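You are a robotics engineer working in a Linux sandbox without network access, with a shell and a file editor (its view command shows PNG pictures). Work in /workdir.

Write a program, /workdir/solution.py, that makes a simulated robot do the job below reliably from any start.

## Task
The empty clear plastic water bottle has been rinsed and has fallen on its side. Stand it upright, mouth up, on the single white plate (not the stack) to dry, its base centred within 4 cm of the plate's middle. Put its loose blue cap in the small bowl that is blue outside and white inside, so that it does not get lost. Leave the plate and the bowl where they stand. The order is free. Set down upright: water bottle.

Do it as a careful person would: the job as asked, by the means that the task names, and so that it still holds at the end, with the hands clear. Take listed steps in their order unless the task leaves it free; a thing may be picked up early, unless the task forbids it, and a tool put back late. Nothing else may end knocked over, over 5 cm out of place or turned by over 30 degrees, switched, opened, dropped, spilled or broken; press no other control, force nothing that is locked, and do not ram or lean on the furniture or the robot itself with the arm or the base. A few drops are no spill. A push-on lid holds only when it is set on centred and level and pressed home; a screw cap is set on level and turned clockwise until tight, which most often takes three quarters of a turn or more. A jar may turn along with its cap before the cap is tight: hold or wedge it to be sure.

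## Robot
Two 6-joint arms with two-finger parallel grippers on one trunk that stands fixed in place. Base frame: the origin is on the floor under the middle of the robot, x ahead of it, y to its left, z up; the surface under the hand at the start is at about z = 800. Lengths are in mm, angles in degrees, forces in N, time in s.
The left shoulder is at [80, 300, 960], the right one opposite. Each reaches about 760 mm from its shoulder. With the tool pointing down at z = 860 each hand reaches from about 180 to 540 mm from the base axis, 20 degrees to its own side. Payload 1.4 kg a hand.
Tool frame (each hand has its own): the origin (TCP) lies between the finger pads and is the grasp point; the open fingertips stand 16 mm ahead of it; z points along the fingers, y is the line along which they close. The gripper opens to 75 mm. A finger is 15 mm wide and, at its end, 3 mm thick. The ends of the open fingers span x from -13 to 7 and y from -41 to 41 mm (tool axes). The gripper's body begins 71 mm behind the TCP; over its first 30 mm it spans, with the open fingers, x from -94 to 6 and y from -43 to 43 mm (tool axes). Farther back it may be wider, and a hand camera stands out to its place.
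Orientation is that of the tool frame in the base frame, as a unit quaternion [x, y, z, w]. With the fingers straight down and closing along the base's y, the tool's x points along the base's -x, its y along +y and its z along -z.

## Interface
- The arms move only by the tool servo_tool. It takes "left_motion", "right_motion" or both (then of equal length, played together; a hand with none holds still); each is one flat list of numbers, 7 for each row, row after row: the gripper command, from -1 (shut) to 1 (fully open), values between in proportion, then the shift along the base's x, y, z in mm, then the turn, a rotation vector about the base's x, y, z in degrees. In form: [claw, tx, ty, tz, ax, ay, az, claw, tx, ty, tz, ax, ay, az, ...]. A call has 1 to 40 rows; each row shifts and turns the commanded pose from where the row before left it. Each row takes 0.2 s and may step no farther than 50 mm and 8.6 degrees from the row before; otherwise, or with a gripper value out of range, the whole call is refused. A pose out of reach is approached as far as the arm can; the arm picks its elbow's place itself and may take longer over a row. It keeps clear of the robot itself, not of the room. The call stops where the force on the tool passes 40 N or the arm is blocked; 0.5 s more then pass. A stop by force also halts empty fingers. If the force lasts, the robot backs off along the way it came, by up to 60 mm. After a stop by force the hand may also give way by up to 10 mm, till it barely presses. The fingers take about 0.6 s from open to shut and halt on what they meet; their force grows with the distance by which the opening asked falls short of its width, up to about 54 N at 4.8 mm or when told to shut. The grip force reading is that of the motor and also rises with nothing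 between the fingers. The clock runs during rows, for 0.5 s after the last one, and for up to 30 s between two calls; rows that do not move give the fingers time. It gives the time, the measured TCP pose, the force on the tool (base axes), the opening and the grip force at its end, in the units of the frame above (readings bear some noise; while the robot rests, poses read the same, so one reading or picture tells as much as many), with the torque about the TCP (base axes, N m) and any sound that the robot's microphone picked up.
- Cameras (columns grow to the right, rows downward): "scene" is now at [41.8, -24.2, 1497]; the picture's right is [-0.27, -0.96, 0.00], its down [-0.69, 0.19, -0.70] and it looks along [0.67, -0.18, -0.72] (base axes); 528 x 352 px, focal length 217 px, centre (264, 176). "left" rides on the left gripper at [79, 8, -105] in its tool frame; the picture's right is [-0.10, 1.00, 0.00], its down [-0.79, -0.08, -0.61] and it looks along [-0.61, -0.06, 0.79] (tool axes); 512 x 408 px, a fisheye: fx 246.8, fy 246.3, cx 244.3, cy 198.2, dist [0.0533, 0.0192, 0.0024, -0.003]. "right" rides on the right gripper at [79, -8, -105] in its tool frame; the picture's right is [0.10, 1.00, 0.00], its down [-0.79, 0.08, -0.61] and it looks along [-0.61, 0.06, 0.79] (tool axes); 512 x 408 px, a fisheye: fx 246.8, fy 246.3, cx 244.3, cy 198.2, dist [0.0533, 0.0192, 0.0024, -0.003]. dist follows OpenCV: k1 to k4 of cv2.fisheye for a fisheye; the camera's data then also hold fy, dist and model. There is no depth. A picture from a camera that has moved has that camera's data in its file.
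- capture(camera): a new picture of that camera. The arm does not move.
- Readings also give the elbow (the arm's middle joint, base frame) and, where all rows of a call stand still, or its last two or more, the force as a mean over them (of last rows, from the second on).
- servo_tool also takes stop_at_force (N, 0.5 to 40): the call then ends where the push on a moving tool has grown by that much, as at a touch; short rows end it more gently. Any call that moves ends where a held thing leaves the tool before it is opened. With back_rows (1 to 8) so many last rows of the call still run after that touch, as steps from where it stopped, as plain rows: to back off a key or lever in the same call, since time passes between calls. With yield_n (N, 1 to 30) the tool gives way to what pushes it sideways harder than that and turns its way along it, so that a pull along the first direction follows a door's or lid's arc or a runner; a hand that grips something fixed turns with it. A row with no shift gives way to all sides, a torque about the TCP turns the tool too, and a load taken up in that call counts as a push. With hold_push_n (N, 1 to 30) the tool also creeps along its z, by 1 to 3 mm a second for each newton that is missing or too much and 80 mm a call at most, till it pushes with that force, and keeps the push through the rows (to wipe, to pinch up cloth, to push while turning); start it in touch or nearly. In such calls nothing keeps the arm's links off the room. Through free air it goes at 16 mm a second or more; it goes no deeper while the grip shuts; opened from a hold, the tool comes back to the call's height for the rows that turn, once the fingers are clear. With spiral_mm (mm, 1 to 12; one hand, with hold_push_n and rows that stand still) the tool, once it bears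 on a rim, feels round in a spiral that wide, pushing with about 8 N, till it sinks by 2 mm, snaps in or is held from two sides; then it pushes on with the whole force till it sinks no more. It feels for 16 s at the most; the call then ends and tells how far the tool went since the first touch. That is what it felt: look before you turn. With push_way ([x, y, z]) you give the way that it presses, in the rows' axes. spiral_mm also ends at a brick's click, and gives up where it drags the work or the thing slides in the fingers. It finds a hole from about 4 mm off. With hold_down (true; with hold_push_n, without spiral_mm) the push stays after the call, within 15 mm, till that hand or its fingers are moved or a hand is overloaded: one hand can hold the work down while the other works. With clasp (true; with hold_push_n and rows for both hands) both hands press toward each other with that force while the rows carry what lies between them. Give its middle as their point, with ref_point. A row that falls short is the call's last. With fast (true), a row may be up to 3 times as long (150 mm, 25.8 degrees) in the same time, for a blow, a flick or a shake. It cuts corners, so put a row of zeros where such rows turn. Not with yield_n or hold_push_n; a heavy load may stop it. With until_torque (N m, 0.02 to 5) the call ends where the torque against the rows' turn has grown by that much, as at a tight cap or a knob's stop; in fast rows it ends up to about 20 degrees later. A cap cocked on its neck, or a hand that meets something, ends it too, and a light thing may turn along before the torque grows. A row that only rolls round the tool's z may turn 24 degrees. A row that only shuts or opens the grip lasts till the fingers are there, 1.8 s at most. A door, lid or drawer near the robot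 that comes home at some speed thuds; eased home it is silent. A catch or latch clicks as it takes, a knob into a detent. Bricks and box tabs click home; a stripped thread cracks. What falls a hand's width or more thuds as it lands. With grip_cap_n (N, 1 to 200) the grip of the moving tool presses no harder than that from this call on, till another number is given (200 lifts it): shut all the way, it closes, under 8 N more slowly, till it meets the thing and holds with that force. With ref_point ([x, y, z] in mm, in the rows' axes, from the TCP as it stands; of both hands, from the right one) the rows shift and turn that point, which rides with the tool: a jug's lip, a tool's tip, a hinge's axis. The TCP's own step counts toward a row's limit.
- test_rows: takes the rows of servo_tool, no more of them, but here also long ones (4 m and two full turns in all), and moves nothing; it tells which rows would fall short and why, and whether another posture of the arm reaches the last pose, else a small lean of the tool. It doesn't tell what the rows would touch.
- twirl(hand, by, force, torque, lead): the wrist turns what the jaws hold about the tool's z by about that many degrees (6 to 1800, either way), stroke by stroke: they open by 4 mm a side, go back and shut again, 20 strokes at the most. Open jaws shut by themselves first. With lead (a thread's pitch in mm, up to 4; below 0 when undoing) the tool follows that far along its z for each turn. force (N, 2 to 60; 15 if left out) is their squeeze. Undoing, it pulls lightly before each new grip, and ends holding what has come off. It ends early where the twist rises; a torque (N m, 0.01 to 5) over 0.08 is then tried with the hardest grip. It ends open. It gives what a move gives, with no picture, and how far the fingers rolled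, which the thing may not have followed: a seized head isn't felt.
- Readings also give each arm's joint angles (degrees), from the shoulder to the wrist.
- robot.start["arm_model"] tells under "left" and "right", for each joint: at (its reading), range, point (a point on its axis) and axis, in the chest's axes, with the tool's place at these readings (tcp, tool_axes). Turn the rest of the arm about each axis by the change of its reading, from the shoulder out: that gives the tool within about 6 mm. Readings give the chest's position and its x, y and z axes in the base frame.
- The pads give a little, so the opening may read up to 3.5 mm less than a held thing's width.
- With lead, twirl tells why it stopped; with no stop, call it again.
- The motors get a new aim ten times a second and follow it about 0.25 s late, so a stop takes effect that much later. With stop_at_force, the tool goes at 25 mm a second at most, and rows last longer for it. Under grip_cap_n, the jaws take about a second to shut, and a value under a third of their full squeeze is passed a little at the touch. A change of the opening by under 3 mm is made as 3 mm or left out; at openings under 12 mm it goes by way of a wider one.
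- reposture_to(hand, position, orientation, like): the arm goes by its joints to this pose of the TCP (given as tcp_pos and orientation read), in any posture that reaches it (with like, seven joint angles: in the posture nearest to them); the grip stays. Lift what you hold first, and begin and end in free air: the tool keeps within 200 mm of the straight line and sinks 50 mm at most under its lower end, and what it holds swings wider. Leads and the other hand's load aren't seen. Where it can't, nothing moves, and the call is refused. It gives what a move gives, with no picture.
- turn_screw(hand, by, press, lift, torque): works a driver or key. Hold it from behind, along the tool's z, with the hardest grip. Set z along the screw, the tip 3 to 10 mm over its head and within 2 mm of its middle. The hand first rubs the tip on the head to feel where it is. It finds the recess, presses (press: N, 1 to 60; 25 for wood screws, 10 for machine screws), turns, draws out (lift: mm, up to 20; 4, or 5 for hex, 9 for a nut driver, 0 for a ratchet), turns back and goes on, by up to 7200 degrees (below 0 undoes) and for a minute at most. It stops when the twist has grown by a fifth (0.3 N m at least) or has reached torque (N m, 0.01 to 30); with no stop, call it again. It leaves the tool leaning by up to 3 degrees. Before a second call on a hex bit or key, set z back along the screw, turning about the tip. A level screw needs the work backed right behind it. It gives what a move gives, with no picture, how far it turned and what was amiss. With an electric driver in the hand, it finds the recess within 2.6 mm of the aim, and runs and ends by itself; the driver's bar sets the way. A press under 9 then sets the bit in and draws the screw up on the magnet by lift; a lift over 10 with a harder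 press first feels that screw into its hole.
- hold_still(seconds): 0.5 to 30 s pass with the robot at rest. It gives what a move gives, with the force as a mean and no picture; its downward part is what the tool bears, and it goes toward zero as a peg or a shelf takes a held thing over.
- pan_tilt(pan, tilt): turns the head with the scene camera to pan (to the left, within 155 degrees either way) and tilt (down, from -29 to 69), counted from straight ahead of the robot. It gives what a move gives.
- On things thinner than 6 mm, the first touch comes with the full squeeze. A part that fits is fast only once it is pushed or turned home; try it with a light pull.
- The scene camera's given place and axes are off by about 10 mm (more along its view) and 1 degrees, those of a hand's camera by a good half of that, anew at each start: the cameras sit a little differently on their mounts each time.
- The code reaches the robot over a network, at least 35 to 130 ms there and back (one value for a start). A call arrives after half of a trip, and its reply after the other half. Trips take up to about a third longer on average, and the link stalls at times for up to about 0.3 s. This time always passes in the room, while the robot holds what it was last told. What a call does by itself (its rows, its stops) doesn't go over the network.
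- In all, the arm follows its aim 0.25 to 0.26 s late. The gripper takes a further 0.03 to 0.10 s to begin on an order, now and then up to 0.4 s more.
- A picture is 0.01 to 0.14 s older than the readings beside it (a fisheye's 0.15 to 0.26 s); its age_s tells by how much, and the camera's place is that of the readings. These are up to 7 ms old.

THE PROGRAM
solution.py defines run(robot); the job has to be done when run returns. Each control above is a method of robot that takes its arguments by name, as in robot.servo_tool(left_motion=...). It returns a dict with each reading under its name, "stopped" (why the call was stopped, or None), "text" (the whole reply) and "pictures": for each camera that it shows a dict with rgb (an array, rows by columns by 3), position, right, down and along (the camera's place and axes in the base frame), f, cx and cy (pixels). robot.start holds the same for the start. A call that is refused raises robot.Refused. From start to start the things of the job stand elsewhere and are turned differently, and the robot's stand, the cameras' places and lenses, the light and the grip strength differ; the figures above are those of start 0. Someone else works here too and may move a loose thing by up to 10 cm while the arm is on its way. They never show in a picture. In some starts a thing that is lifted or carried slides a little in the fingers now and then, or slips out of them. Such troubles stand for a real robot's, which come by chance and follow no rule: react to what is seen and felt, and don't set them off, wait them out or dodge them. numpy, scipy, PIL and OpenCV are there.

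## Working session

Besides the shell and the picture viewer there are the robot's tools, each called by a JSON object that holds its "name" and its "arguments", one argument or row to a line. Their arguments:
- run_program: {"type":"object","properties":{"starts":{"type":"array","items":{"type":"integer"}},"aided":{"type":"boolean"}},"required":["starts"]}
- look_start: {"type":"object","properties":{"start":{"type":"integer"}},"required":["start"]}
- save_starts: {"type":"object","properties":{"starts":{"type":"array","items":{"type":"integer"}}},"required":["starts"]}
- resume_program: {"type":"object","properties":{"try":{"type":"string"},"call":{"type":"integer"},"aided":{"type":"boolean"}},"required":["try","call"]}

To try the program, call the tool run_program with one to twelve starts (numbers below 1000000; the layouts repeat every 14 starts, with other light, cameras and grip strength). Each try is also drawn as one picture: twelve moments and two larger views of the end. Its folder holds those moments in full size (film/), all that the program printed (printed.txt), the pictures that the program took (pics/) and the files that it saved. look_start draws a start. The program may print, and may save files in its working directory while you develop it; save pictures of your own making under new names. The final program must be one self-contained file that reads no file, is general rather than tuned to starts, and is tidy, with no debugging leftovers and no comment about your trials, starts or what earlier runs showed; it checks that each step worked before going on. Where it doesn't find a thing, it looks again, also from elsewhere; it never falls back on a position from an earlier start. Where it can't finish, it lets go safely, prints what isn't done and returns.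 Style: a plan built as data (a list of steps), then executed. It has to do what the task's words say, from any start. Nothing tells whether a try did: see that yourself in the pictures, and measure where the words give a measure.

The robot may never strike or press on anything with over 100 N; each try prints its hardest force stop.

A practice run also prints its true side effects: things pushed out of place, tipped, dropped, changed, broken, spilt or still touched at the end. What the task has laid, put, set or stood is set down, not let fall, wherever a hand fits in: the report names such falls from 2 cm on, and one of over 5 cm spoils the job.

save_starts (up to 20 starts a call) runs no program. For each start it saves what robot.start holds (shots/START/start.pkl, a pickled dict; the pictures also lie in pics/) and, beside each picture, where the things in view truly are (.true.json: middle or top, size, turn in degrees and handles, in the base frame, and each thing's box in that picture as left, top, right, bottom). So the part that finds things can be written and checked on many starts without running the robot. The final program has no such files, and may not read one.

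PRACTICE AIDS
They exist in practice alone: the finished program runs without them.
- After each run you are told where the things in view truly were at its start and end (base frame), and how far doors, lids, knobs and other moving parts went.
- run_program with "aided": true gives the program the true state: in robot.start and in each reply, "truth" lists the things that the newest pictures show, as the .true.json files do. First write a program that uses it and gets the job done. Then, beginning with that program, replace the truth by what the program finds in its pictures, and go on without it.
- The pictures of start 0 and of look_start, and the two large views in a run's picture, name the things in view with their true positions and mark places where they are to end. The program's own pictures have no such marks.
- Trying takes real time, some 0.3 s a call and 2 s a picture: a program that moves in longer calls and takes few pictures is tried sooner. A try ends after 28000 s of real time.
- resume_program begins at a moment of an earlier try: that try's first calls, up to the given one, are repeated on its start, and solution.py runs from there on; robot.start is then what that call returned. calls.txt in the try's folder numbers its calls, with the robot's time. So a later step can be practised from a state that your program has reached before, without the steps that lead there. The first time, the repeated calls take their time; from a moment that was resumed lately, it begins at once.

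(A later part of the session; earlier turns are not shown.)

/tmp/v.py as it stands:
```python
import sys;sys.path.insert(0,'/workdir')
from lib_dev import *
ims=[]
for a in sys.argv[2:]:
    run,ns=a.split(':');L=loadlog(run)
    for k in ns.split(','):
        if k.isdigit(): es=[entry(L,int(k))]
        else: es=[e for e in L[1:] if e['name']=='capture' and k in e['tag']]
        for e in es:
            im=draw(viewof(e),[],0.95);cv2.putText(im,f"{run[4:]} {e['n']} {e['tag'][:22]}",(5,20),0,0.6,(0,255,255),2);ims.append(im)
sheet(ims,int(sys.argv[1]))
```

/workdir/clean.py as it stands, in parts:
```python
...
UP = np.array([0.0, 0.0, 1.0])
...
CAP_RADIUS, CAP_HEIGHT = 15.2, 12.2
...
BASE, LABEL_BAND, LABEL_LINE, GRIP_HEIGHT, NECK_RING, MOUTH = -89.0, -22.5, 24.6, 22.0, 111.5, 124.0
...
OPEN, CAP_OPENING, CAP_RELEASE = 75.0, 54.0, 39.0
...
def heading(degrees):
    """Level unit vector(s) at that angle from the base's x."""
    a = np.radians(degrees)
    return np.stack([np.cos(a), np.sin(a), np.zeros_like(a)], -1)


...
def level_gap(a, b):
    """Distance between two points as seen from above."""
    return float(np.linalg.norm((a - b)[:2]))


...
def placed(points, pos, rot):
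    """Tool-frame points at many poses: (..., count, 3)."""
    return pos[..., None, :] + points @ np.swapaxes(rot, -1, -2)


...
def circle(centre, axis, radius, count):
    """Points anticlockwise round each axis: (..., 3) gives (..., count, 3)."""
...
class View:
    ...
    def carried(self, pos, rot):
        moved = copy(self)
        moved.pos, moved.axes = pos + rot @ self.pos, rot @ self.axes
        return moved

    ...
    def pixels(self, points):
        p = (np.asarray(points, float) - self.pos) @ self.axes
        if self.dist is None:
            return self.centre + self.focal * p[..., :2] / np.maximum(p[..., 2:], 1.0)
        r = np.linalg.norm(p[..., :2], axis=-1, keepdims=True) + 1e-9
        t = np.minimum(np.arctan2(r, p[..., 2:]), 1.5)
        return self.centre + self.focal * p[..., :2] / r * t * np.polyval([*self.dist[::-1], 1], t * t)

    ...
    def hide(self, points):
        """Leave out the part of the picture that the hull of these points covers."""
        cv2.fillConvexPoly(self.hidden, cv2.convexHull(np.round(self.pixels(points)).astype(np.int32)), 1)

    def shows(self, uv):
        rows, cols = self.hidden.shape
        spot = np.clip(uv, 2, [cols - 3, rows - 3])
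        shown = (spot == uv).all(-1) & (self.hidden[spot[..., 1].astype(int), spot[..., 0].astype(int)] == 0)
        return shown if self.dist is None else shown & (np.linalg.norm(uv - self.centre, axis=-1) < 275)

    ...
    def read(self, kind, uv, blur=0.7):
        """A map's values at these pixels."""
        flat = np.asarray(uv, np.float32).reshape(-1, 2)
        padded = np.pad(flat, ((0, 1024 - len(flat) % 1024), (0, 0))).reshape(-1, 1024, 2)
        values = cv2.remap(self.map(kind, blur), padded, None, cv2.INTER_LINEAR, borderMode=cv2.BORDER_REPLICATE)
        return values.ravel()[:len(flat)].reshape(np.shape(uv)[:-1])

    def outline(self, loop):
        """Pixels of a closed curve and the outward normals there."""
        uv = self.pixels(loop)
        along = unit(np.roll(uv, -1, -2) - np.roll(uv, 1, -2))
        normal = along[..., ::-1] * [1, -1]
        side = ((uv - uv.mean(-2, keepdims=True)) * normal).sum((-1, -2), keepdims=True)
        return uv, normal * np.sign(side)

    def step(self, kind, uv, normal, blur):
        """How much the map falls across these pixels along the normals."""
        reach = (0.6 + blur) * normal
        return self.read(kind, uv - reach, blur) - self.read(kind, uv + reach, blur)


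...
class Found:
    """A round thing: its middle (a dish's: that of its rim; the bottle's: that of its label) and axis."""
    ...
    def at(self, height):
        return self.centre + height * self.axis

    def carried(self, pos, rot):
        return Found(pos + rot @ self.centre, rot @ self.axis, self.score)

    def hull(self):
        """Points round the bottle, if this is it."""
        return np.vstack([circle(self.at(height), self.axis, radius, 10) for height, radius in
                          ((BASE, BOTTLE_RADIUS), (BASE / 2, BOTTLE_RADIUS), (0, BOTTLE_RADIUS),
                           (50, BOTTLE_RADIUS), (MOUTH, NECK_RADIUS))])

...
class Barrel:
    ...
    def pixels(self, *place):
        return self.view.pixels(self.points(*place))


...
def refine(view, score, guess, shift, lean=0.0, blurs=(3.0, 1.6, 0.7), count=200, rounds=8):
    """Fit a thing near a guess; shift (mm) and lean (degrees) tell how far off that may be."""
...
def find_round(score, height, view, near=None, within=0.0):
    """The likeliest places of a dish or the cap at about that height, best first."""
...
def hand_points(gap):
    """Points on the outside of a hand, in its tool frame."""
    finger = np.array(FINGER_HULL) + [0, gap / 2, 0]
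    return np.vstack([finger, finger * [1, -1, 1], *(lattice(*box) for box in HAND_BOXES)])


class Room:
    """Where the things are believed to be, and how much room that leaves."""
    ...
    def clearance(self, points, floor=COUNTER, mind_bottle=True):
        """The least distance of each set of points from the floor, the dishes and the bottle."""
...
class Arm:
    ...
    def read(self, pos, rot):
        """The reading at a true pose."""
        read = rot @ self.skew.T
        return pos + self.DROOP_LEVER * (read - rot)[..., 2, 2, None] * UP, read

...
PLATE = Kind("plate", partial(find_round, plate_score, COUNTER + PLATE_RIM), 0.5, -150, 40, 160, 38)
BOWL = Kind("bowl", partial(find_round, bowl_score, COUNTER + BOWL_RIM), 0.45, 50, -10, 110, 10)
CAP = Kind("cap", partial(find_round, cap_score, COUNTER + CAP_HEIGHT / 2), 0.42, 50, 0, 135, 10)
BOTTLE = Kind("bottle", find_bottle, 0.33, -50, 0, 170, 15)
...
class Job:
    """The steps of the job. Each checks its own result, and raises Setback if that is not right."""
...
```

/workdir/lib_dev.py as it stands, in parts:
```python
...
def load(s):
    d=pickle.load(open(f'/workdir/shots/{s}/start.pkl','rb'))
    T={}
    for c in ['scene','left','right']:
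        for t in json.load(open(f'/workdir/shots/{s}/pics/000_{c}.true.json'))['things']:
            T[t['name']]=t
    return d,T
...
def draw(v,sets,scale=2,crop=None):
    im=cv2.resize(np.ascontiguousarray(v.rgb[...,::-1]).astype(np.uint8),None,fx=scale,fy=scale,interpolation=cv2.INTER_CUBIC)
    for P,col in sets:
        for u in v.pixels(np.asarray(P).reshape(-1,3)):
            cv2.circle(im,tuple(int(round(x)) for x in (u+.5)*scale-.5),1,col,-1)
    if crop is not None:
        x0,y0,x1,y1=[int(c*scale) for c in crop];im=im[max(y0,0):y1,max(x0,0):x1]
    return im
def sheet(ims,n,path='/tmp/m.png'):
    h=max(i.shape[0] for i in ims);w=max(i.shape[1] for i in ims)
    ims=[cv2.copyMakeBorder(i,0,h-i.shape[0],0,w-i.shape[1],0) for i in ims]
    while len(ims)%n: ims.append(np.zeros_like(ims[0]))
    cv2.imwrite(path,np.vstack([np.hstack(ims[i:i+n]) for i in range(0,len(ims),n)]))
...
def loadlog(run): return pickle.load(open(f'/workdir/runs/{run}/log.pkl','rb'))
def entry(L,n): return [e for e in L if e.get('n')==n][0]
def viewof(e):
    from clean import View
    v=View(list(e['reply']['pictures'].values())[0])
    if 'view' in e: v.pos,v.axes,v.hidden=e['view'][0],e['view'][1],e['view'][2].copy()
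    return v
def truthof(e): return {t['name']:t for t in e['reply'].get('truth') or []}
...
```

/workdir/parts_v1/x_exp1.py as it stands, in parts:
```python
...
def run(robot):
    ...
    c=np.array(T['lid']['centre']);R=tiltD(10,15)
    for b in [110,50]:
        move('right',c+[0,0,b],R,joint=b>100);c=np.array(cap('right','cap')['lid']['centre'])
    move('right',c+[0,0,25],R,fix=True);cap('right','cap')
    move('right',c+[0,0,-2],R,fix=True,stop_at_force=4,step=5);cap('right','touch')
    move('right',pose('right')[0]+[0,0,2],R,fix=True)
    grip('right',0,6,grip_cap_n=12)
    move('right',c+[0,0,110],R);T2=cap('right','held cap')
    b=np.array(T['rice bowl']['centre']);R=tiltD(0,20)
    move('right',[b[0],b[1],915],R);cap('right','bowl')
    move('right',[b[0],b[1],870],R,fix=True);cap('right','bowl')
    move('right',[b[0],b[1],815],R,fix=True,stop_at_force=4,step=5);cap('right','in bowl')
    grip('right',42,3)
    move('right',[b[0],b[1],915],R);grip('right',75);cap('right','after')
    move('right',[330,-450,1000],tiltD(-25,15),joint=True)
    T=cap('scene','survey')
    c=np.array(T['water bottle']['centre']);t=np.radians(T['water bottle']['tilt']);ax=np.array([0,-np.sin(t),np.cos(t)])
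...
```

View /workdir/runs/009_start26/film.png

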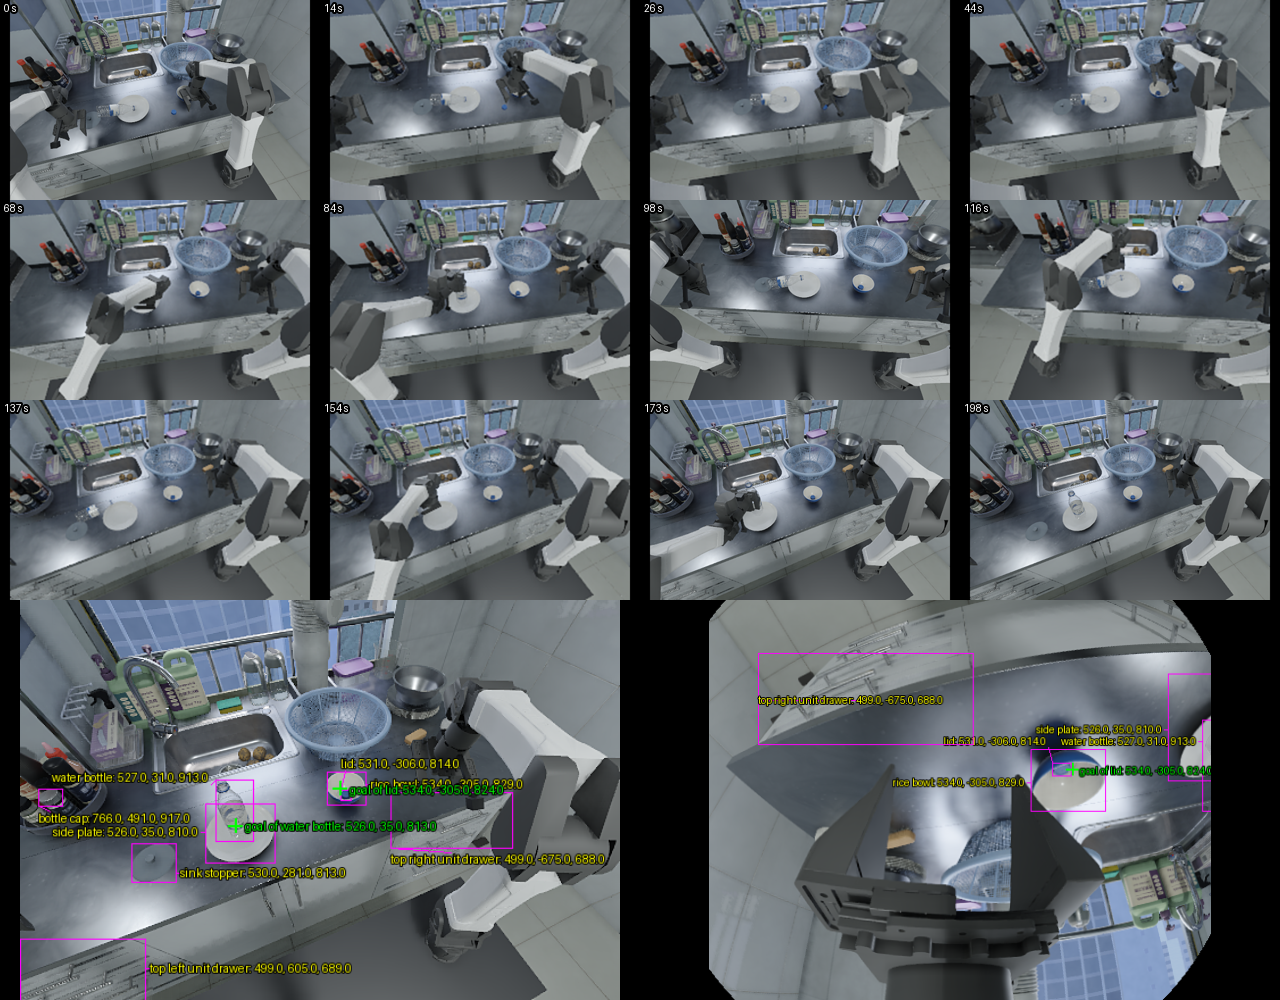

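```bash
cd /workdir && python3 - <<'EOF'
from lib_dev import *
L=loadlog('009_start26')
for n in (46,47,48,49,50,51,52):
    e=entry(L,n);r=e['reply'];print(n,e['name'],e['tag'],len(e['kw'].get('left_motion',[]))//7,list(r.keys()) if n==48 else '');
    if n in(48,49): print(r['text'][:1500])
    print({k:v for k,v in truthof(e).get('water bottle',{}).items() if k in('centre','tilt')}, e['last']['left_tcp_pos'], e['last']['left_finger_gap'])
EOF
python3 /tmp/v.py 3 009_start22:14,18 009_start20:grasp_cap 009_start16:grasp_cap; grep -B6 -A3 "Setback" runs/009_start20/trace.txt | cut -c1-200
```

```text
46 servo_tool grasp_bottle 8 
{'centre': [523.0, 116.0, 897.0], 'tilt': 107} [521.8, 107.8, 902.4] 59.6
47 capture grasp_bottle 0 
{'centre': [523.0, 116.0, 897.0], 'tilt': 107} [521.8, 107.8, 902.4] 59.6
48 servo_tool turn_bottle 32 ['stopped', 'text', 'clock', 'left_tcp_pos', 'left_orientation', 'left_wrist_force', 'left_wrist_torque', 'left_finger_gap', 'left_finger_force', 'left_joint angles', 'left_elbow', 'right_tcp_pos', 'right_orientation', 'right_wrist_force', 'right_wrist_torque', 'right_finger_gap', 'right_finger_force', 'right_joint angles', 'right_elbow', "left joints allow a turn about the tool's z of", 'chest position', 'chest axes', 'head pan, tilt', 'stopped in row 29 (left hand)', 'truth', 'pictures']
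clock: 84.4
left_tcp_pos: [533.9, 28.5, 975.4]
left_orientation: [0.216, 0.754, -0.158, 0.6]
left_wrist_force: [-0.3, -0.5, 0.3]
left_wrist_torque: [0.01, -0.06, -0.02]
left_finger_gap: 43.1
left_finger_force: 5.2
left_joint angles: [29.6, 19.8, 0.0, 116.3, -32.7, 88.9, -1.5]
left_elbow: [155.2, 246.1, 1208.0]
right_tcp_pos: [330.0, -433.2, 998.8]
right_orientation: [0.212, 0.97, -0.033, 0.117]
right_wrist_force: [0.0, 0.9, -0.4]
right_wrist_torque: [0.0, -0.03, -0.01]
right_finger_gap: 74.8
right_finger_force: 0.0
right_joint angles: [-25.8, 3.1, 0.0, 96.4, 66.6, 90.5, -1.2]
right_elbow: [91.0, -315.0, 1224.0]
left joints allow a turn about the tool's z of: [110.0, -120.0]
chest position: [0.2, -0.0, 959.9]
chest axes: [[1.0, 0.0, 0.0], [0.0, 1.0, 0.0], [0.0, 0.0, 1.0]]
head pan, tilt: [-8.1, 54.9]
stopped in row 29 (left hand): the held thing left the tool; the commanded pose is now the measured one
{'centre': [527.0, 36.0, 914.0], 'tilt': 4} [533.9, 28.5, 975.4] 43.1
49 servo_tool recover 32 
clock: 90.2
left_tcp_pos: [525.4, 93.1, 931.1]
left_orientation: [0.619, 0.726, 0.275, 0.121]
left_wrist_force: [-1.5, 1.7, 2.8]
left_wrist_torque: [-0.1, 0.04, 0.0]
left_finger_gap: 26.3
left_finger_force: 0.1
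left_joint angles: [36.8, 46.3, 0.0, 60.1, 55.8, 120.6, -48.9]
left_elbow: [229.3, 174.0, 1142.0]
right_tcp_pos: [330.0, -433.2, 998.8]
right_orientation: [0.212, 0.97, -0.033, 0.117]
right_wrist_force: [0.3, 1.0, -1.0]
right_wrist_torque: [0.01, 0.0, 0.02]
right_finger_gap: 74.8
right_finger_force: 0.0
right_joint angles: [-25.8, 3.1, 0.0, 96.4, 66.6, 90.5, -1.2]
right_elbow: [91.0, -315.0, 1224.0]
left joints allow a turn about the tool's z of: [70.0, -170.0]
chest position: [0.2, -0.0, 959.9]
chest axes: [[1.0, 0.0, 0.0], [0.0, 1.0, 0.0], [0.0, 0.0, 1.0]]
head pan, tilt: [-8.1, 54.9]
stopped in row 24 (left hand): the held thing left the tool; the commanded pose is now the measured one
{'centre': [524.0, 137.0, 850.0], 'tilt': 81} [525.4, 93.1, 931.1] 26.3
50 servo_tool outer/survey 31 
{'centre': [526.0, 137.0, 850.0], 'tilt': 81} [328.5, 435.6, 999.2] 0.0
51 pan_tilt outer/survey 0 
{'centre': [526.0, 137.0, 850.0], 'tilt': 81} [328.5, 435.6, 999.2] 0.0
52 capture outer/survey/overview 0 
{'centre': [526.0, 137.0, 850.0], 'tilt': 81} [328.5, 435.6, 999.2] 0.0
     sight cap 0.75 at [ 450. -199.  804.] err [-0.4  1.4 -2.4] 
     sight plate none
9 grip 54.0 -> 53.9 0.0
10 t18 right travel [ 390. -214.  878.] err [0.6 0.5 0.8] 0.2deg slack 24 lean 38 gap 53.9
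11   look grasp_cap skew [ 0.1 -0.3 -2. ]
  11 track raised the cap is no longer where it was
Setback while trying to put the cap in the bowl: the cap is no longer where it was
12 t20 right slide [ 349. -225.  935.] err [-0.8 -0.6 -2. ] 0.2deg slack 23 lean 38 gap 53.9
13 grip 75.0 -> 75.0 0.1
14 t24 right travel [ 330. -435. 1000.] err [-1.4  0.3 -1. ] 0.1deg slack 13 lean 15 gap 75.0
```

View /tmp/m.png

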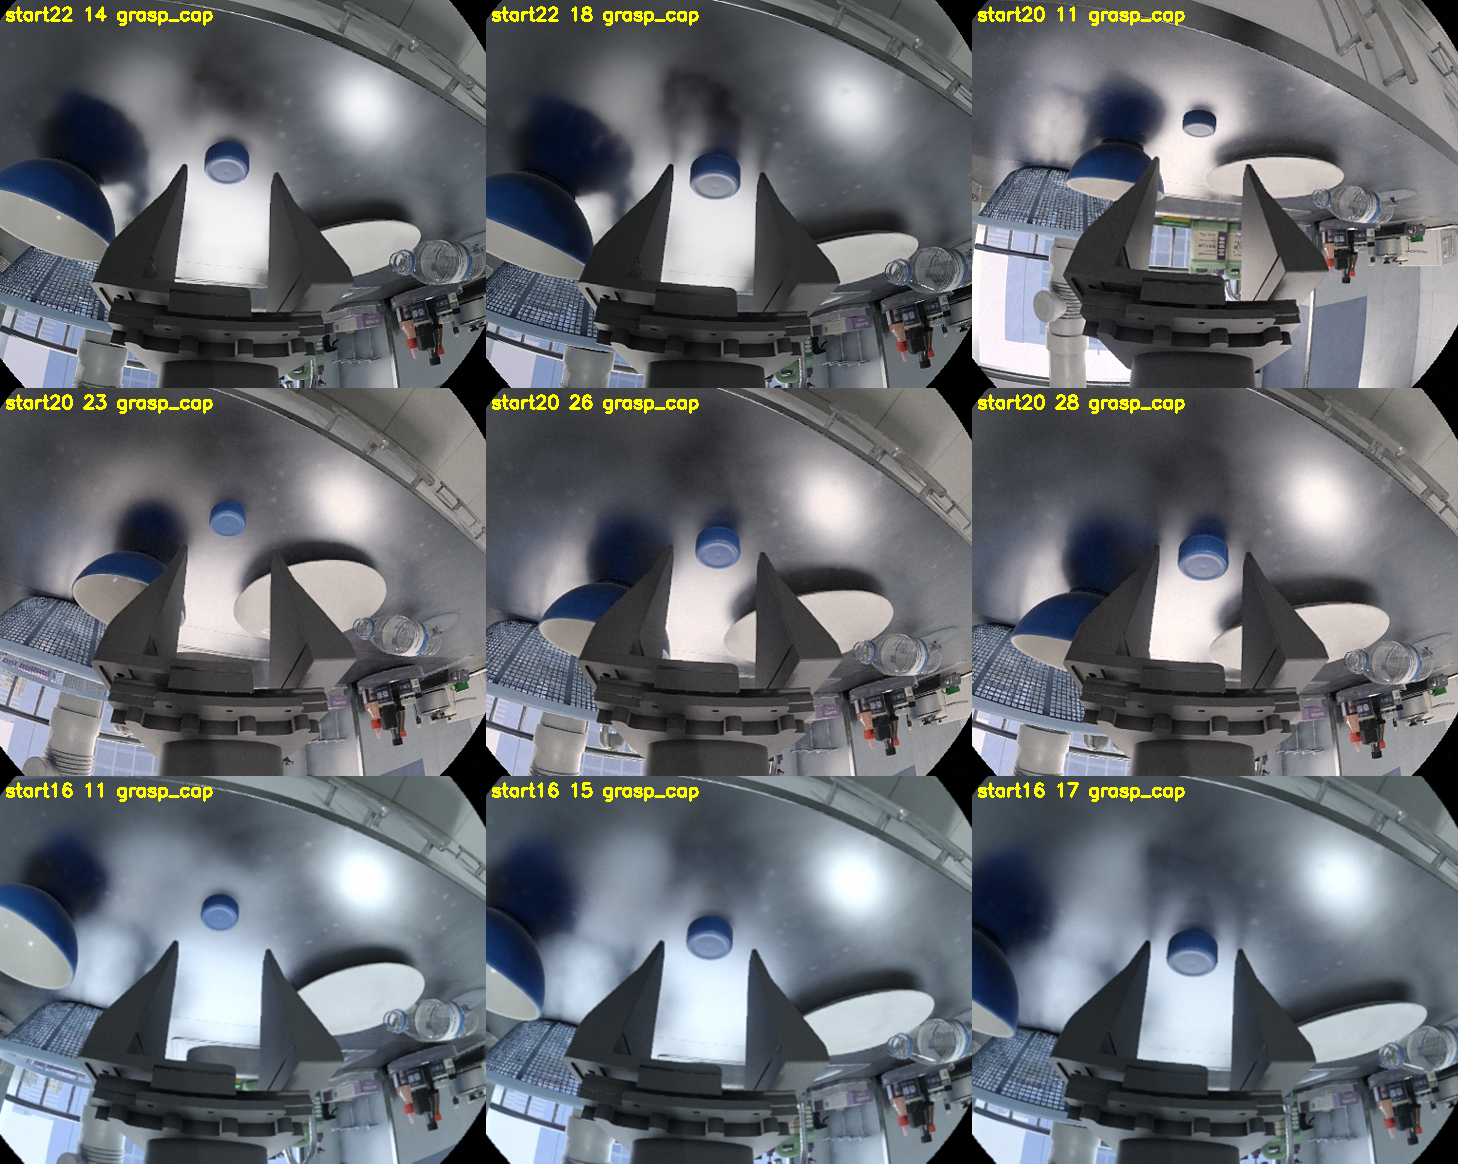

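```bash
cd /workdir && python3 - <<'EOF'
from lib_dev import *
from clean import *
np.set_printoptions(precision=1,suppress=True,linewidth=200)
L=loadlog('009_start26')
for n in range(74,84):
    e=entry(L,n);T=truthof(e);print(n,e['name'],e['last']['left_tcp_pos'],e['last']['left_wrist_force'],e['last']['left_elbow'],e['last']['left_joint angles'],[(T[k]['centre'],T[k]['tilt']) for k in ('side plate','water bottle') if k in T])
e=entry(L,80);pos,rot=e['pose'];P=placed(hand_points(75),pos,rot);r=Room();r.plate=Found([529,32,819]);c=r.clearance(P[:,None],floor=0)
for i in np.argsort(c)[:5]: print(hand_points(75)[i],P[i],c[i])
print(e['room']['plate'])
EOF
python3 /tmp/v.py 3 009_start26:73,75,77,80,84,86
```

```text
74 servo_tool [560.5, 114.8, 922.4] [-5.3, 4.7, -1.0] [274.0, 161.9, 1080.9] [32.9, 62.7, 0.0, 31.9, 71.4, 122.8, -44.3] [([529.0, 32.0, 810.0], 0), ([608.0, 156.0, 832.0], 91)]
75 capture [560.5, 114.8, 922.4] [-5.3, 4.7, -1.0] [274.0, 161.9, 1080.9] [32.9, 62.7, 0.0, 31.9, 71.4, 122.8, -44.3] [([529.0, 32.0, 810.0], 0), ([608.0, 156.0, 832.0], 91)]
76 servo_tool [581.0, 130.3, 882.8] [-6.9, 3.9, 0.7] [286.9, 170.0, 1065.0] [29.8, 66.6, 0.0, 32.6, 66.0, 120.3, -47.9] [([529.0, 32.0, 810.0], 0), ([608.0, 156.0, 832.0], 91)]
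77 capture [581.0, 130.3, 882.8] [-6.9, 3.9, 0.7] [286.9, 170.0, 1065.0] [29.8, 66.6, 0.0, 32.6, 66.0, 120.3, -47.9] [([529.0, 32.0, 810.0], 0), ([608.0, 156.0, 832.0], 91)]
78 servo_tool [606.2, 147.8, 846.7] [-6.5, 2.4, 2.7] [299.2, 177.9, 1049.0] [27.0, 70.3, 0.0, 34.0, 57.9, 119.9, -51.0] [([526.0, 34.0, 810.0], 0), ([607.0, 156.0, 832.0], 91)]
79 servo_tool [607.5, 151.2, 838.6] [-7.2, 2.5, 3.0] [300.0, 179.0, 1048.9] [26.7, 70.3, 0.0, 35.9, 55.8, 120.0, -51.0] [([526.0, 36.0, 817.0], 9), ([607.0, 155.0, 832.0], 92)]
80 capture [607.5, 151.2, 838.6] [-7.2, 2.5, 3.0] [300.0, 179.0, 1048.9] [26.7, 70.3, 0.0, 35.9, 55.8, 120.0, -51.0] [([526.0, 36.0, 817.0], 9), ([607.0, 155.0, 832.0], 92)]
81 servo_tool [608.6, 152.0, 838.8] [0.1, -1.6, 4.1] [300.9, 180.2, 1046.9] [26.6, 70.7, 0.0, 35.2, 56.2, 120.1, -51.3] [([526.0, 35.0, 810.0], 0), ([610.0, 156.0, 831.0], 91)]
82 servo_tool [602.9, 152.4, 880.8] [-0.1, 0.0, -1.9] [295.0, 180.8, 1063.1] [26.8, 67.0, 0.0, 33.1, 61.7, 120.3, -50.6] [([526.0, 35.0, 810.0], 0), ([604.0, 159.0, 871.0], 90)]
83 servo_tool [607.2, 151.7, 892.3] [4.4, -2.9, -0.8] [290.1, 183.8, 1075.1] [26.7, 64.1, 0.0, 36.5, 58.4, 120.4, -51.2] [([526.0, 35.0, 810.0], 0), ([609.0, 157.0, 883.0], 89)]
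[-22.  -41.5  -8. ] [577.7 119.6 818.2] 0.8972817856846262
[  5.  -45.3 -12. ] [563.2 142.2 824.4] 16.046567890394172
[  5.  -52.5 -30. ] [549.2 134.5 835.5] 16.49615363956036
[-38.  -37.5 -30. ] [576.8  98.3 835.5] 21.66602466339152
[ -7.  -40.5  15. ] [583.5 141.4 802.4] 22.884833899236313
{'centre': array([529.1,  27.3, 821.7]), 'axis': array([-0.,  0.,  1.]), 'score': 0.7232963442802429}
```

View /tmp/m.png

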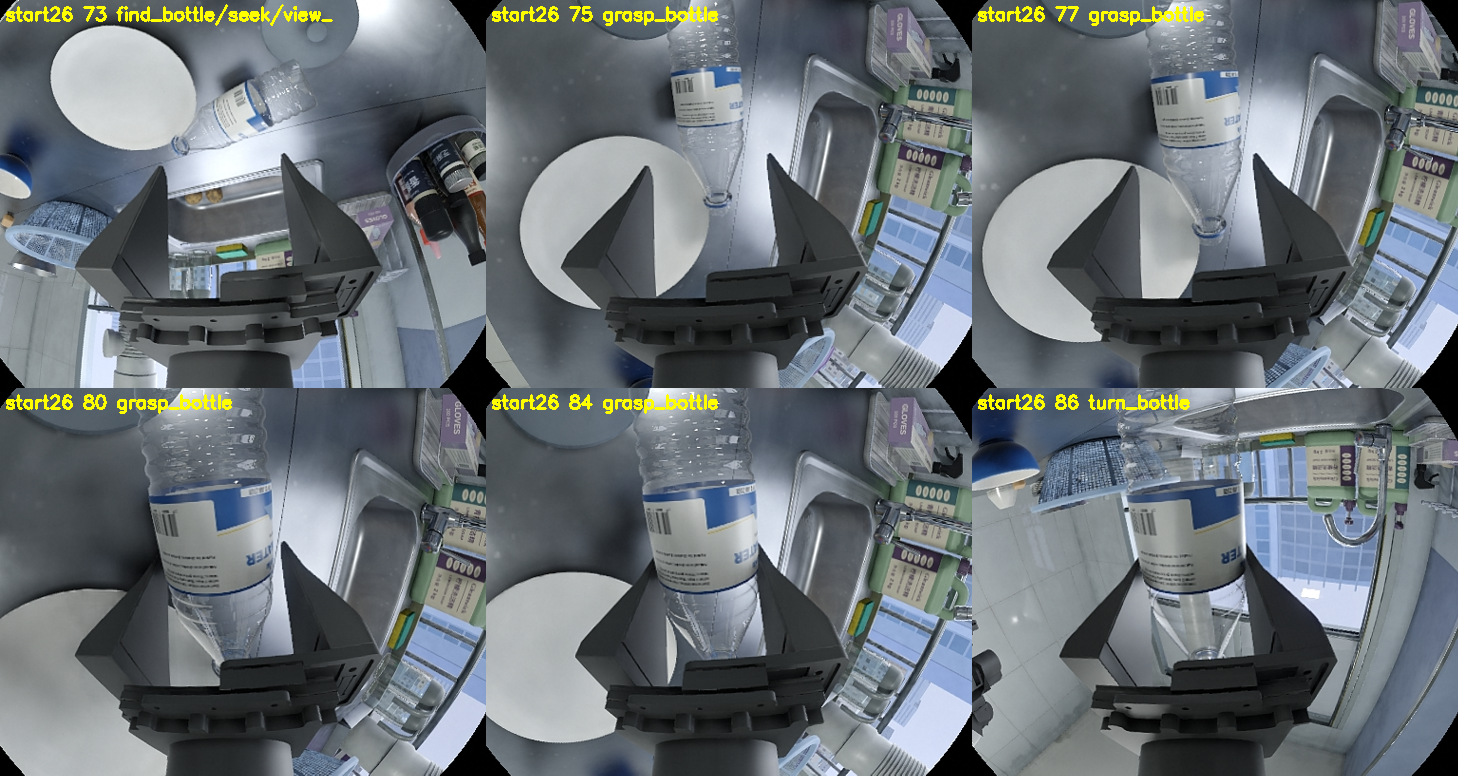

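```bash
cd /workdir && cat > /tmp/c.py <<'EOF'
import sys,glob,time;sys.path.insert(0,'/workdir')
from lib_dev import *
import clean
from clean import *
np.set_printoptions(precision=1,suppress=True,linewidth=200)
def new_score(view, centre, axis, blur):
    loop = circle(centre, axis, CAP_RADIUS, 32)
    near = ((loop - centre[..., None, :]) * (view.pos - loop)).sum(-1, keepdims=True) > 0
    top = axis * np.sign(((view.pos - centre) * axis).sum(-1, keepdims=True)) * CAP_HEIGHT / 2
    uv = view.pixels(loop + np.where(near, -1, 1) * top[..., None, :])
    normal = view.outline(loop)[1]
    edge = np.tanh((view.step("tint", uv, normal, blur) + K*np.abs(view.step("light", uv, normal, blur))) / 0.4)
    core = view.read("blue", view.pixels(circle(centre, axis, 9, 8)), blur)
    core = np.tanh(np.quantile(core, Q, -1) / 0.35)
    shown = view.shows(uv)
    return (0.25+0.75 * (edge * shown).sum(-1) / np.maximum(shown.sum(-1), 20)) * core.clip(0)
K,Q=0.4,0.5
ims=[]
for run in sorted(glob.glob('runs/009*')):
    L=loadlog(run[5:]);k=0
    for e in L:
        if 'view' in e and (e['tag'].startswith(('grasp_cap','find_cap')) or (e['tag'].startswith('cap_is') and truthof(e)['lid']['centre'][2]>810)):
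            k+=1
            if k>5: break
            v=viewof(e);T=np.array(truthof(e)['lid']['centre']);g=Found(e['room']['cap']['centre']) if e['tag']=='grasp_cap' else Found(T)
            a=refine(v,cap_score,g,7,1);b=refine(v,new_score,g,7,1)
            others=[f.score for f in find_round(new_score,806,v,T,150) if level_gap(f.centre,T)>20]
            oo=[f.score for f in find_round(cap_score,806,v,T,150) if level_gap(f.centre,T)>20]
            print(run[9:],e['n'],e['tag'][:9],f'{a.score:.2f}',a.centre-T,f'({max(oo,default=0):.2f})  {b.score:.2f}',b.centre-T,f'({max(others,default=0):.2f})')
EOF
python3 /tmp/c.py
```

```text
start14 8 find_cap/ 0.65 [ 1.8 -0.7 -4.4] (0.22)  0.73 [ 1.1 -0.9 -3.7] (0.23)
start14 11 grasp_cap 0.66 [ 4.6 -4.8 -1.5] (0.51)  0.76 [ 4.  -4.  -0.3] (0.56)
start14 15 grasp_cap 0.64 [ 5.1 -5.9 -3. ] (0.54)  0.74 [ 4.7 -5.6 -2.3] (0.00)
start14 18 grasp_cap 0.57 [ 5.5 -6.2 -3.6] (0.00)  0.68 [ 6.  -7.9 -4.8] (0.38)
start14 30 cap_is_in 0.81 [ 1.2  1.5 -4.1] (0.25)  0.84 [ 1.4  1.5 -4.8] (0.19)
start15 8 find_cap/ 0.75 [ 1.6 -0.9 -2.1] (0.33)  0.76 [ 2.2 -0.8 -3.2] (0.33)
start15 11 grasp_cap 0.70 [ 2.4 -1.1 -2.6] (0.29)  0.74 [ 1.9 -1.4 -2.3] (0.35)
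start15 13 grasp_cap 0.65 [ 1.8 -0.7 -1.4] (0.30)  0.69 [ 1.6 -1.  -1.2] (0.34)
start15 15 grasp_cap 0.58 [ 1.1  1.8 -0.7] (0.30)  0.68 [ 0.9  1.7 -0.8] (0.36)
start15 28 cap_is_in 0.64 [ 4.9 -1.2 -6.1] (0.18)  0.66 [ 4.6 -1.  -6.3] (0.11)
start16 8 find_cap/ 0.69 [ 3.6  2.6 -6. ] (0.41)  0.75 [ 3.2  2.5 -5.8] (0.49)
start16 11 grasp_cap 0.61 [ 3.9  0.2 -5.8] (0.27)  0.65 [ 3.6  0.4 -5.6] (0.33)
start16 15 grasp_cap 0.51 [ 3.4  0.4 -4.7] (0.29)  0.48 [ 0.9 -0.5 -3.4] (0.36)
start16 17 grasp_cap 0.43 [ 3.   0.4 -3.9] (0.30)  0.52 [-0.1 -0.1 -2.6] (0.37)
start16 31 cap_is_in 0.69 [ 3.6 -1.7 -6.5] (0.14)  0.73 [ 2.5 -1.3 -5. ] (0.14)
start17 8 find_cap/ 0.80 [ 2.2  3.4 -3.3] (0.31)  0.80 [ 1.9  3.1 -3.3] (0.36)
start17 11 grasp_cap 0.57 [ 3.4  3.9 -0.7] (0.48)  0.67 [ 1.3  2.9 -0.1] (0.59)
start17 15 grasp_cap 0.57 [2.3 3.9 0.8] (0.47)  0.67 [1.7 3.8 1. ] (0.55)
start17 17 grasp_cap 0.56 [1.3 4.5 1.6] (0.31)  0.53 [ 16.6  17.2 -20.4] (0.39)
start17 30 cap_is_in 0.85 [ 4.3 -1.9 -5. ] (0.26)  0.89 [ 3.9 -2.  -4.8] (0.23)
start18 8 find_cap/ 0.71 [ 2.   1.7 -2. ] (0.21)  0.72 [ 1.2  1.1 -0.1] (0.24)
start18 11 grasp_cap 0.67 [ 0.2  1.7 -1.9] (0.29)  0.70 [ 0.1  1.4 -1.9] (0.33)
start18 14 grasp_cap 0.65 [ 0.5  0.6 -2.3] (0.29)  0.68 [ 0.4  0.5 -2.1] (0.38)
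start18 16 grasp_cap 0.59 [ 0.4  1.  -0.7] (0.29)  0.65 [ 0.   0.8 -0.7] (0.38)
start18 29 cap_is_in 0.76 [ 4.3 -2.3 -4.7] (0.21)  0.85 [ 3.8 -2.2 -3.7] (0.18)
start19 8 find_cap/ 0.73 [ 2.8 -2.2 -2.8] (0.23)  0.75 [ 2.3 -2.4 -2.6] (0.28)
start19 11 grasp_cap 0.65 [ 3.4 -0.1 -3.9] (0.49)  0.64 [ 1.9 -0.8 -3. ] (0.59)
start19 14 grasp_cap 0.49 [ 2.9  0.3 -2.4] (0.47)  0.55 [-0.2 -0.7 -0.7] (0.57)
start19 18 grasp_cap 0.44 [ 2.2 -0.3 -1.4] (0.47)  0.52 [ 1.3 -0.7 -1.6] (0.52)
start19 30 cap_is_in 0.81 [ 3.6  1.  -7.1] (0.18)  0.85 [ 3.1  1.  -6.3] (0.14)
start20 8 find_cap/ 0.75 [-0.2  1.5 -2.8] (0.38)  0.75 [-0.   1.7 -2.6] (0.46)
start20 11 grasp_cap 0.34 [-2.4 -0.5 -9.7] (0.31)  0.58 [1.6 0.9 0.1] (0.44)
start20 20 find_cap/ 0.76 [ 0.4  1.9 -1.2] (0.40)  0.76 [ 0.1  1.8 -0.1] (0.48)
start20 23 grasp_cap 0.71 [ 0.9 -0.8 -2.2] (0.48)  0.71 [ 1.3 -1.  -2.8] (0.58)
start20 26 grasp_cap 0.66 [ 1.4  2.4 -2.2] (0.51)  0.67 [ 0.1  2.1 -1.4] (0.60)
start21 8 find_cap/ 0.76 [ 5.1  2.1 -1.7] (0.25)  0.81 [4.4 2.  0.8] (0.29)
start21 11 grasp_cap 0.66 [ 3.1  2.8 -0.9] (0.40)  0.67 [ 3.6  3.  -2. ] (0.00)
start21 13 grasp_cap 0.61 [ 1.2  4.4 -0.6] (0.48)  0.60 [ 0.8  4.2 -0.9] (0.55)
start21 17 grasp_cap 0.52 [0.6 7.7 0.4] (0.45)  0.41 [  0.8   9.2 -25. ] (0.51)
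start21 29 cap_is_in 0.83 [ 6.2 -2.4 -5.1] (0.28)  0.88 [ 5.9 -2.3 -4.9] (0.23)
start22 8 find_cap/ 0.77 [ 1.9 -1.8 -2. ] (0.37)  0.79 [ 1.2 -2.1 -1.7] (0.42)
start22 11 grasp_cap 0.66 [ 3.3 -1.5 -1.1] (0.49)  0.64 [ 3.1 -1.5 -1. ] (0.60)
start22 14 grasp_cap 0.53 [ 3.1 -2.9 -0.3] (0.44)  0.53 [-0.  -3.9  1.5] (0.58)
start22 18 grasp_cap 0.36 [  4.1  -2.8 -21.7] (0.31)  0.51 [-1.4 -3.8  1.8] (0.41)
start22 28 find_cap/ 0.75 [ 1.8 -1.9 -2.7] (0.38)  0.77 [ 0.8 -2.4 -2.1] (0.43)
start25 8 find_cap/ 0.80 [ 1.4  2.8 -0.3] (0.31)  0.81 [ 1.8  3.  -1.8] (0.35)
start25 11 grasp_cap 0.76 [ 0.7  2.6 -0.9] (0.49)  0.75 [ 1.4  2.8 -1.6] (0.59)
start25 14 grasp_cap 0.71 [ 2.4  1.2 -2. ] (0.44)  0.69 [ 0.5  0.4 -1. ] (0.53)
start25 16 grasp_cap 0.64 [ 2.3  1.2 -1. ] (0.46)  0.67 [ 1.1  0.8 -0.8] (0.52)
start25 30 cap_is_in 0.72 [ 4.  -1.7 -4.5] (0.14)  0.76 [ 3.7 -1.7 -4.1] (0.11)
start26 8 find_cap/ 0.74 [ 4.1  3.5 -5.2] (0.39)  0.77 [ 3.6  3.1 -4.4] (0.46)
start26 11 grasp_cap 0.70 [ 3.2  2.2 -3.5] (0.48)  0.70 [ 3.3  2.  -3.3] (0.55)
start26 13 grasp_cap 0.64 [ 3.2  1.8 -3.5] (0.47)  0.65 [ 1.8  1.2 -2.9] (0.52)
start26 16 grasp_cap 0.57 [ 3.4  2.  -2.9] (0.49)  0.64 [ 2.   1.7 -2.4] (0.42)
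start26 30 cap_is_in 0.76 [ 5.7  1.1 -5.8] (0.18)  0.80 [ 5.5  1.2 -5.5] (0.16)
start27 8 find_cap/ 0.73 [ 2.6  4.3 -1.7] (0.33)  0.74 [ 2.8  4.1 -2.1] (0.37)
start27 11 grasp_cap 0.70 [ 2.6  3.2 -1.6] (0.48)  0.71 [ 2.6  3.3 -2. ] (0.58)
start27 13 grasp_cap 0.68 [ 1.8  4.6 -1.3] (0.43)  0.69 [ 1.3  4.3 -1.3] (0.51)
start27 15 grasp_cap 0.58 [ 1.9  5.5 -1.4] (0.31)  0.67 [ 1.2  5.5 -1.4] (0.54)
start27 27 cap_is_in 0.71 [ 4.4 -1.7 -5.5] (0.15)  0.75 [ 4.3 -1.7 -5.8] (0.13)
```

```bash
cd /workdir && cat > /tmp/g.py <<'EOF'
import sys,time;sys.path.insert(0,'/workdir')
from lib_dev import *
from clean import *
class R: pass
d,T=load(0);r=R();r.start=d;job=Job(r);room=job.room
def gp(bottle,inward,slant,flip):
    axis=flip*bottle.axis
    cos, sin = np.cos(np.radians(slant)), np.sin(np.radians(slant))
    z, x = cos * inward - sin * axis, -(cos * axis + sin * inward)
    return bottle.at(flip*GRIP_HEIGHT) - 5 * z, np.stack([x, np.cross(z, x), z], -1)
def margin(bottle,opts):
    best=-99
    inw=circle([0,0,0],bottle.axis,1.0,90)
    for arm in job.arms:
        for s,f in opts:
            pos,rot=gp(bottle,inw,s,f)
            slack=np.minimum(arm.slack(pos,rot),arm.slack(pos-45*rot[...,2],rot))
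            clear=room.clearance(placed(hand_points(OPEN),pos,rot),mind_bottle=False)
            best=max(best,np.minimum(slack,clear).max())
    return best
for x in (380,450,520,580,640,700):
    row=''
    for y in (-200,-100,0,100,200,300):
        for h in range(0,360,15):
            b=Found([x,y,832.7],heading(h))
            row+='#' if margin(b,[(12,1),(20,1)])>0 else 'o' if margin(b,[(12,-1),(0,1),(0,-1),(-12,1),(-12,-1)])>0 else '-' if margin(b,[(-20,1),(-20,-1)])>-4 else '.'
        row+=' | '
    print(x,row)
EOF
python3 /tmp/g.py
```

```text
380 ###########oo###o####### | ###########oo########### | ############o########### | ############oo########## | ########o###oo########## | ##########oo#oo######### | 
450 ooo#######ooo##oo####### | o##########oo####o###### | o##########ooo########## | o######o####oo########## | o#######oo##ooo#######oo | oo#######ooooooo#######o | 
520 oooo######ooo#ooo######o | ooo#######oooo###o#####o | oo#########ooo#########o | oo#####o###oooo#######oo | oo######ooo#ooo######ooo | ooo######ooooooo######oo | 
580 --ooo####ooo--ooo#####oo | --oo######oo--##oo####oo | -oo########o-o########oo | -oo####oo##--oo######oo- | -oo#####ooo--ooo####ooo- | -ooo#####ooo-ooo#####ooo | 
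640 ..--oo###oo-..--o####oo- | ....-oo###o-....-o###oo- | ..-oo##o##-...-##o##oo-. | .-oo###o-....-o###oo-... | .-oo####o--..-oo###oo--. | ..-oo####o-...-o####oo-. | 
700 ....-oo##-......-##oo-.. | .....-o-##.......-#-oo.. | ........................ | ...oo-#-.......##-o-.... | ...-oo##-......-##oo-... | ...--o###-.....-###o--.. | 
```

```bash
cd /workdir && cat > /tmp/p.py <<'EOF'
import sys,glob,time;sys.path.insert(0,'/workdir')
from lib_dev import *
from clean import *
np.set_printoptions(precision=1,suppress=True,linewidth=200)
def at_height(view,fit,h): return view.pos+(fit.centre-view.pos)*(h-view.pos[2])/(fit.centre[2]-view.pos[2])
ims=[]
for run in sorted(glob.glob('runs/009*')):
    L=loadlog(run[5:]);last=None
    for e in L[1:]:
        if 'view' in e: last=e
        if e['name']=='capture' and e['kw']['camera']=='scene':
            v=viewof(e);T=truthof(e);P=np.array(T['side plate']['centre'])+9*UP
            if 'survey' in e['tag']:
                off={}
                for k,n,h in ((PLATE,'side plate',819),(BOWL,'rice bowl',857),(CAP,'lid',806)):
                    f=k.find(v)[0];off[k.name]=(np.array(T[n]['centre'])-at_height(v,f,h))[:2]
                f=BOTTLE.find(v)[0];f.centre=f.at(17.5);off['bottle']=(np.array(T['water bottle']['centre'])-at_height(v,f,T['water bottle']['centre'][2]))[:2]
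            else:
                pos,rot=last['pose'];load=Found(**last['load']);o=np.array([*np.median(list(off.values()),0),0])
                out=[]
                for mode in (0,1):
                    if mode:
                        v.hide(placed(hand_points(60),pos,rot)-o);v.hide(load.carried(pos,rot).hull()-o)
                    fs=PLATE.find(v,P,150);out.append(' '.join(f'{f.score:.2f} {(at_height(v,f,819)+o-P)[:2]}' for f in fs[:1]+[g for g in fs if level_gap(g.centre,fs[0].centre)>20][:1]))
                print(run[9:],*off.values(),'|',' || '.join(out))
                v.rgb[v.hidden>0]*=[1,0.6,0.6];c=v.pixels(P);ims.append(draw(v,[],3,(c[0]-60,c[1]-60,c[0]+60,c[1]+40)))
sheet(ims,4)
EOF
python3 /tmp/p.py
```

```text
start14 [12.5 11. ] [13.2 10.8] [10.9 10.9] [8.4 5.9] | 0.69 [-2.6 -2.1] 0.31 [-46.2   6.3] || 0.89 [-2.  -0.7] 0.25 [-48.   19.7]
start15 [-13.1  -3.9] [-10.2  -9.1] [-13.1  -7.6] [-13.4  -5.9] | 0.58 [-1.2 -3.1] 0.29 [-35.9  14.8] || 0.65 [-2.8 -1.5] 0.17 [-15.8 -45.7]
start16 [ 10.2 -14.5] [  3.8 -17.5] [  4.7 -14.8] [  6.4 -14.3] | 0.56 [-2.9  0.6] || 0.70 [-4.5 -0.1] 0.28 [ 131.2 -103.2]
start17 [-5.3 -2.3] [-12.1   0.4] [-8.9  0.8] [-0.2 -6. ] | 0.72 [-4.  -0.4] 0.32 [-31.   14.1] || 0.96 [-4.8  0.5] 0.22 [-16.9 -38.4]
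start18 [-6.5 12.7] [-13.3  16.9] [-10.1  14.8] [-9.5  7.9] | 0.64 [-3.7  1. ] 0.28 [-50.4   9.6] || 0.69 [-4.1  2.5] 0.21 [-50.    4.3]
start19 [-27.1   4.3] [-22.8  14.2] [-22.8  10.8] [-29.6  -1.4] | 0.55 [-9.3  2.3] || 0.61 [-8.6  2.3]
start20 [10.4 -2.1] [12.6 -8.5] [ 6.9 -8.7] [ 0.7 -5.3] | 0.72 [-3.3 -3.2] 0.29 [-33.6  16.7] || 0.89 [-2.3 -1.9] 0.35 [157.6 -70.8]
start21 [ -4.5 -13.2] [-4.7 -6.6] [-5.8 -8.2] [  2.3 -12.2] | 0.66 [-0.6  4.7] 0.27 [-44.1  28.9] || 0.71 [-1.  2.]
start22 [-7.3  3.1] [-13.    1.4] [-12.8   2.7] [-6.8  4.1] | 0.46 [-3.2  3.4] 0.37 [-12.4 -17. ] || 0.63 [-4.1  1.3] 0.37 [136.2 -77.2]
start25 [-2.  18.8] [ 1.5 19.7] [-1.  18.1] [-8.9 17. ] | 0.53 [ 0.  -0.3] 0.36 [-27.4  31. ] || 0.74 [-2.  -1.1] 0.25 [-107.3 -100.8]
start26 [24.8  7.1] [18.6  5.7] [ 6.7 12.1] [26.5  9.3] | 0.64 [-3.   0.3] 0.24 [-45.   23.5] || 0.71 [-2.9  0.9] 0.25 [-11.2 -22.9]
start27 [  0.2 -12.7] [  2.7 -14.7] [  0.6 -14.6] [ -5.9 -14.7] | 0.65 [ 1.3 -7.1] 0.37 [-22.6 -12.2] || 0.77 [-1.7 -2.6] 0.27 [102.  -66.8]
```

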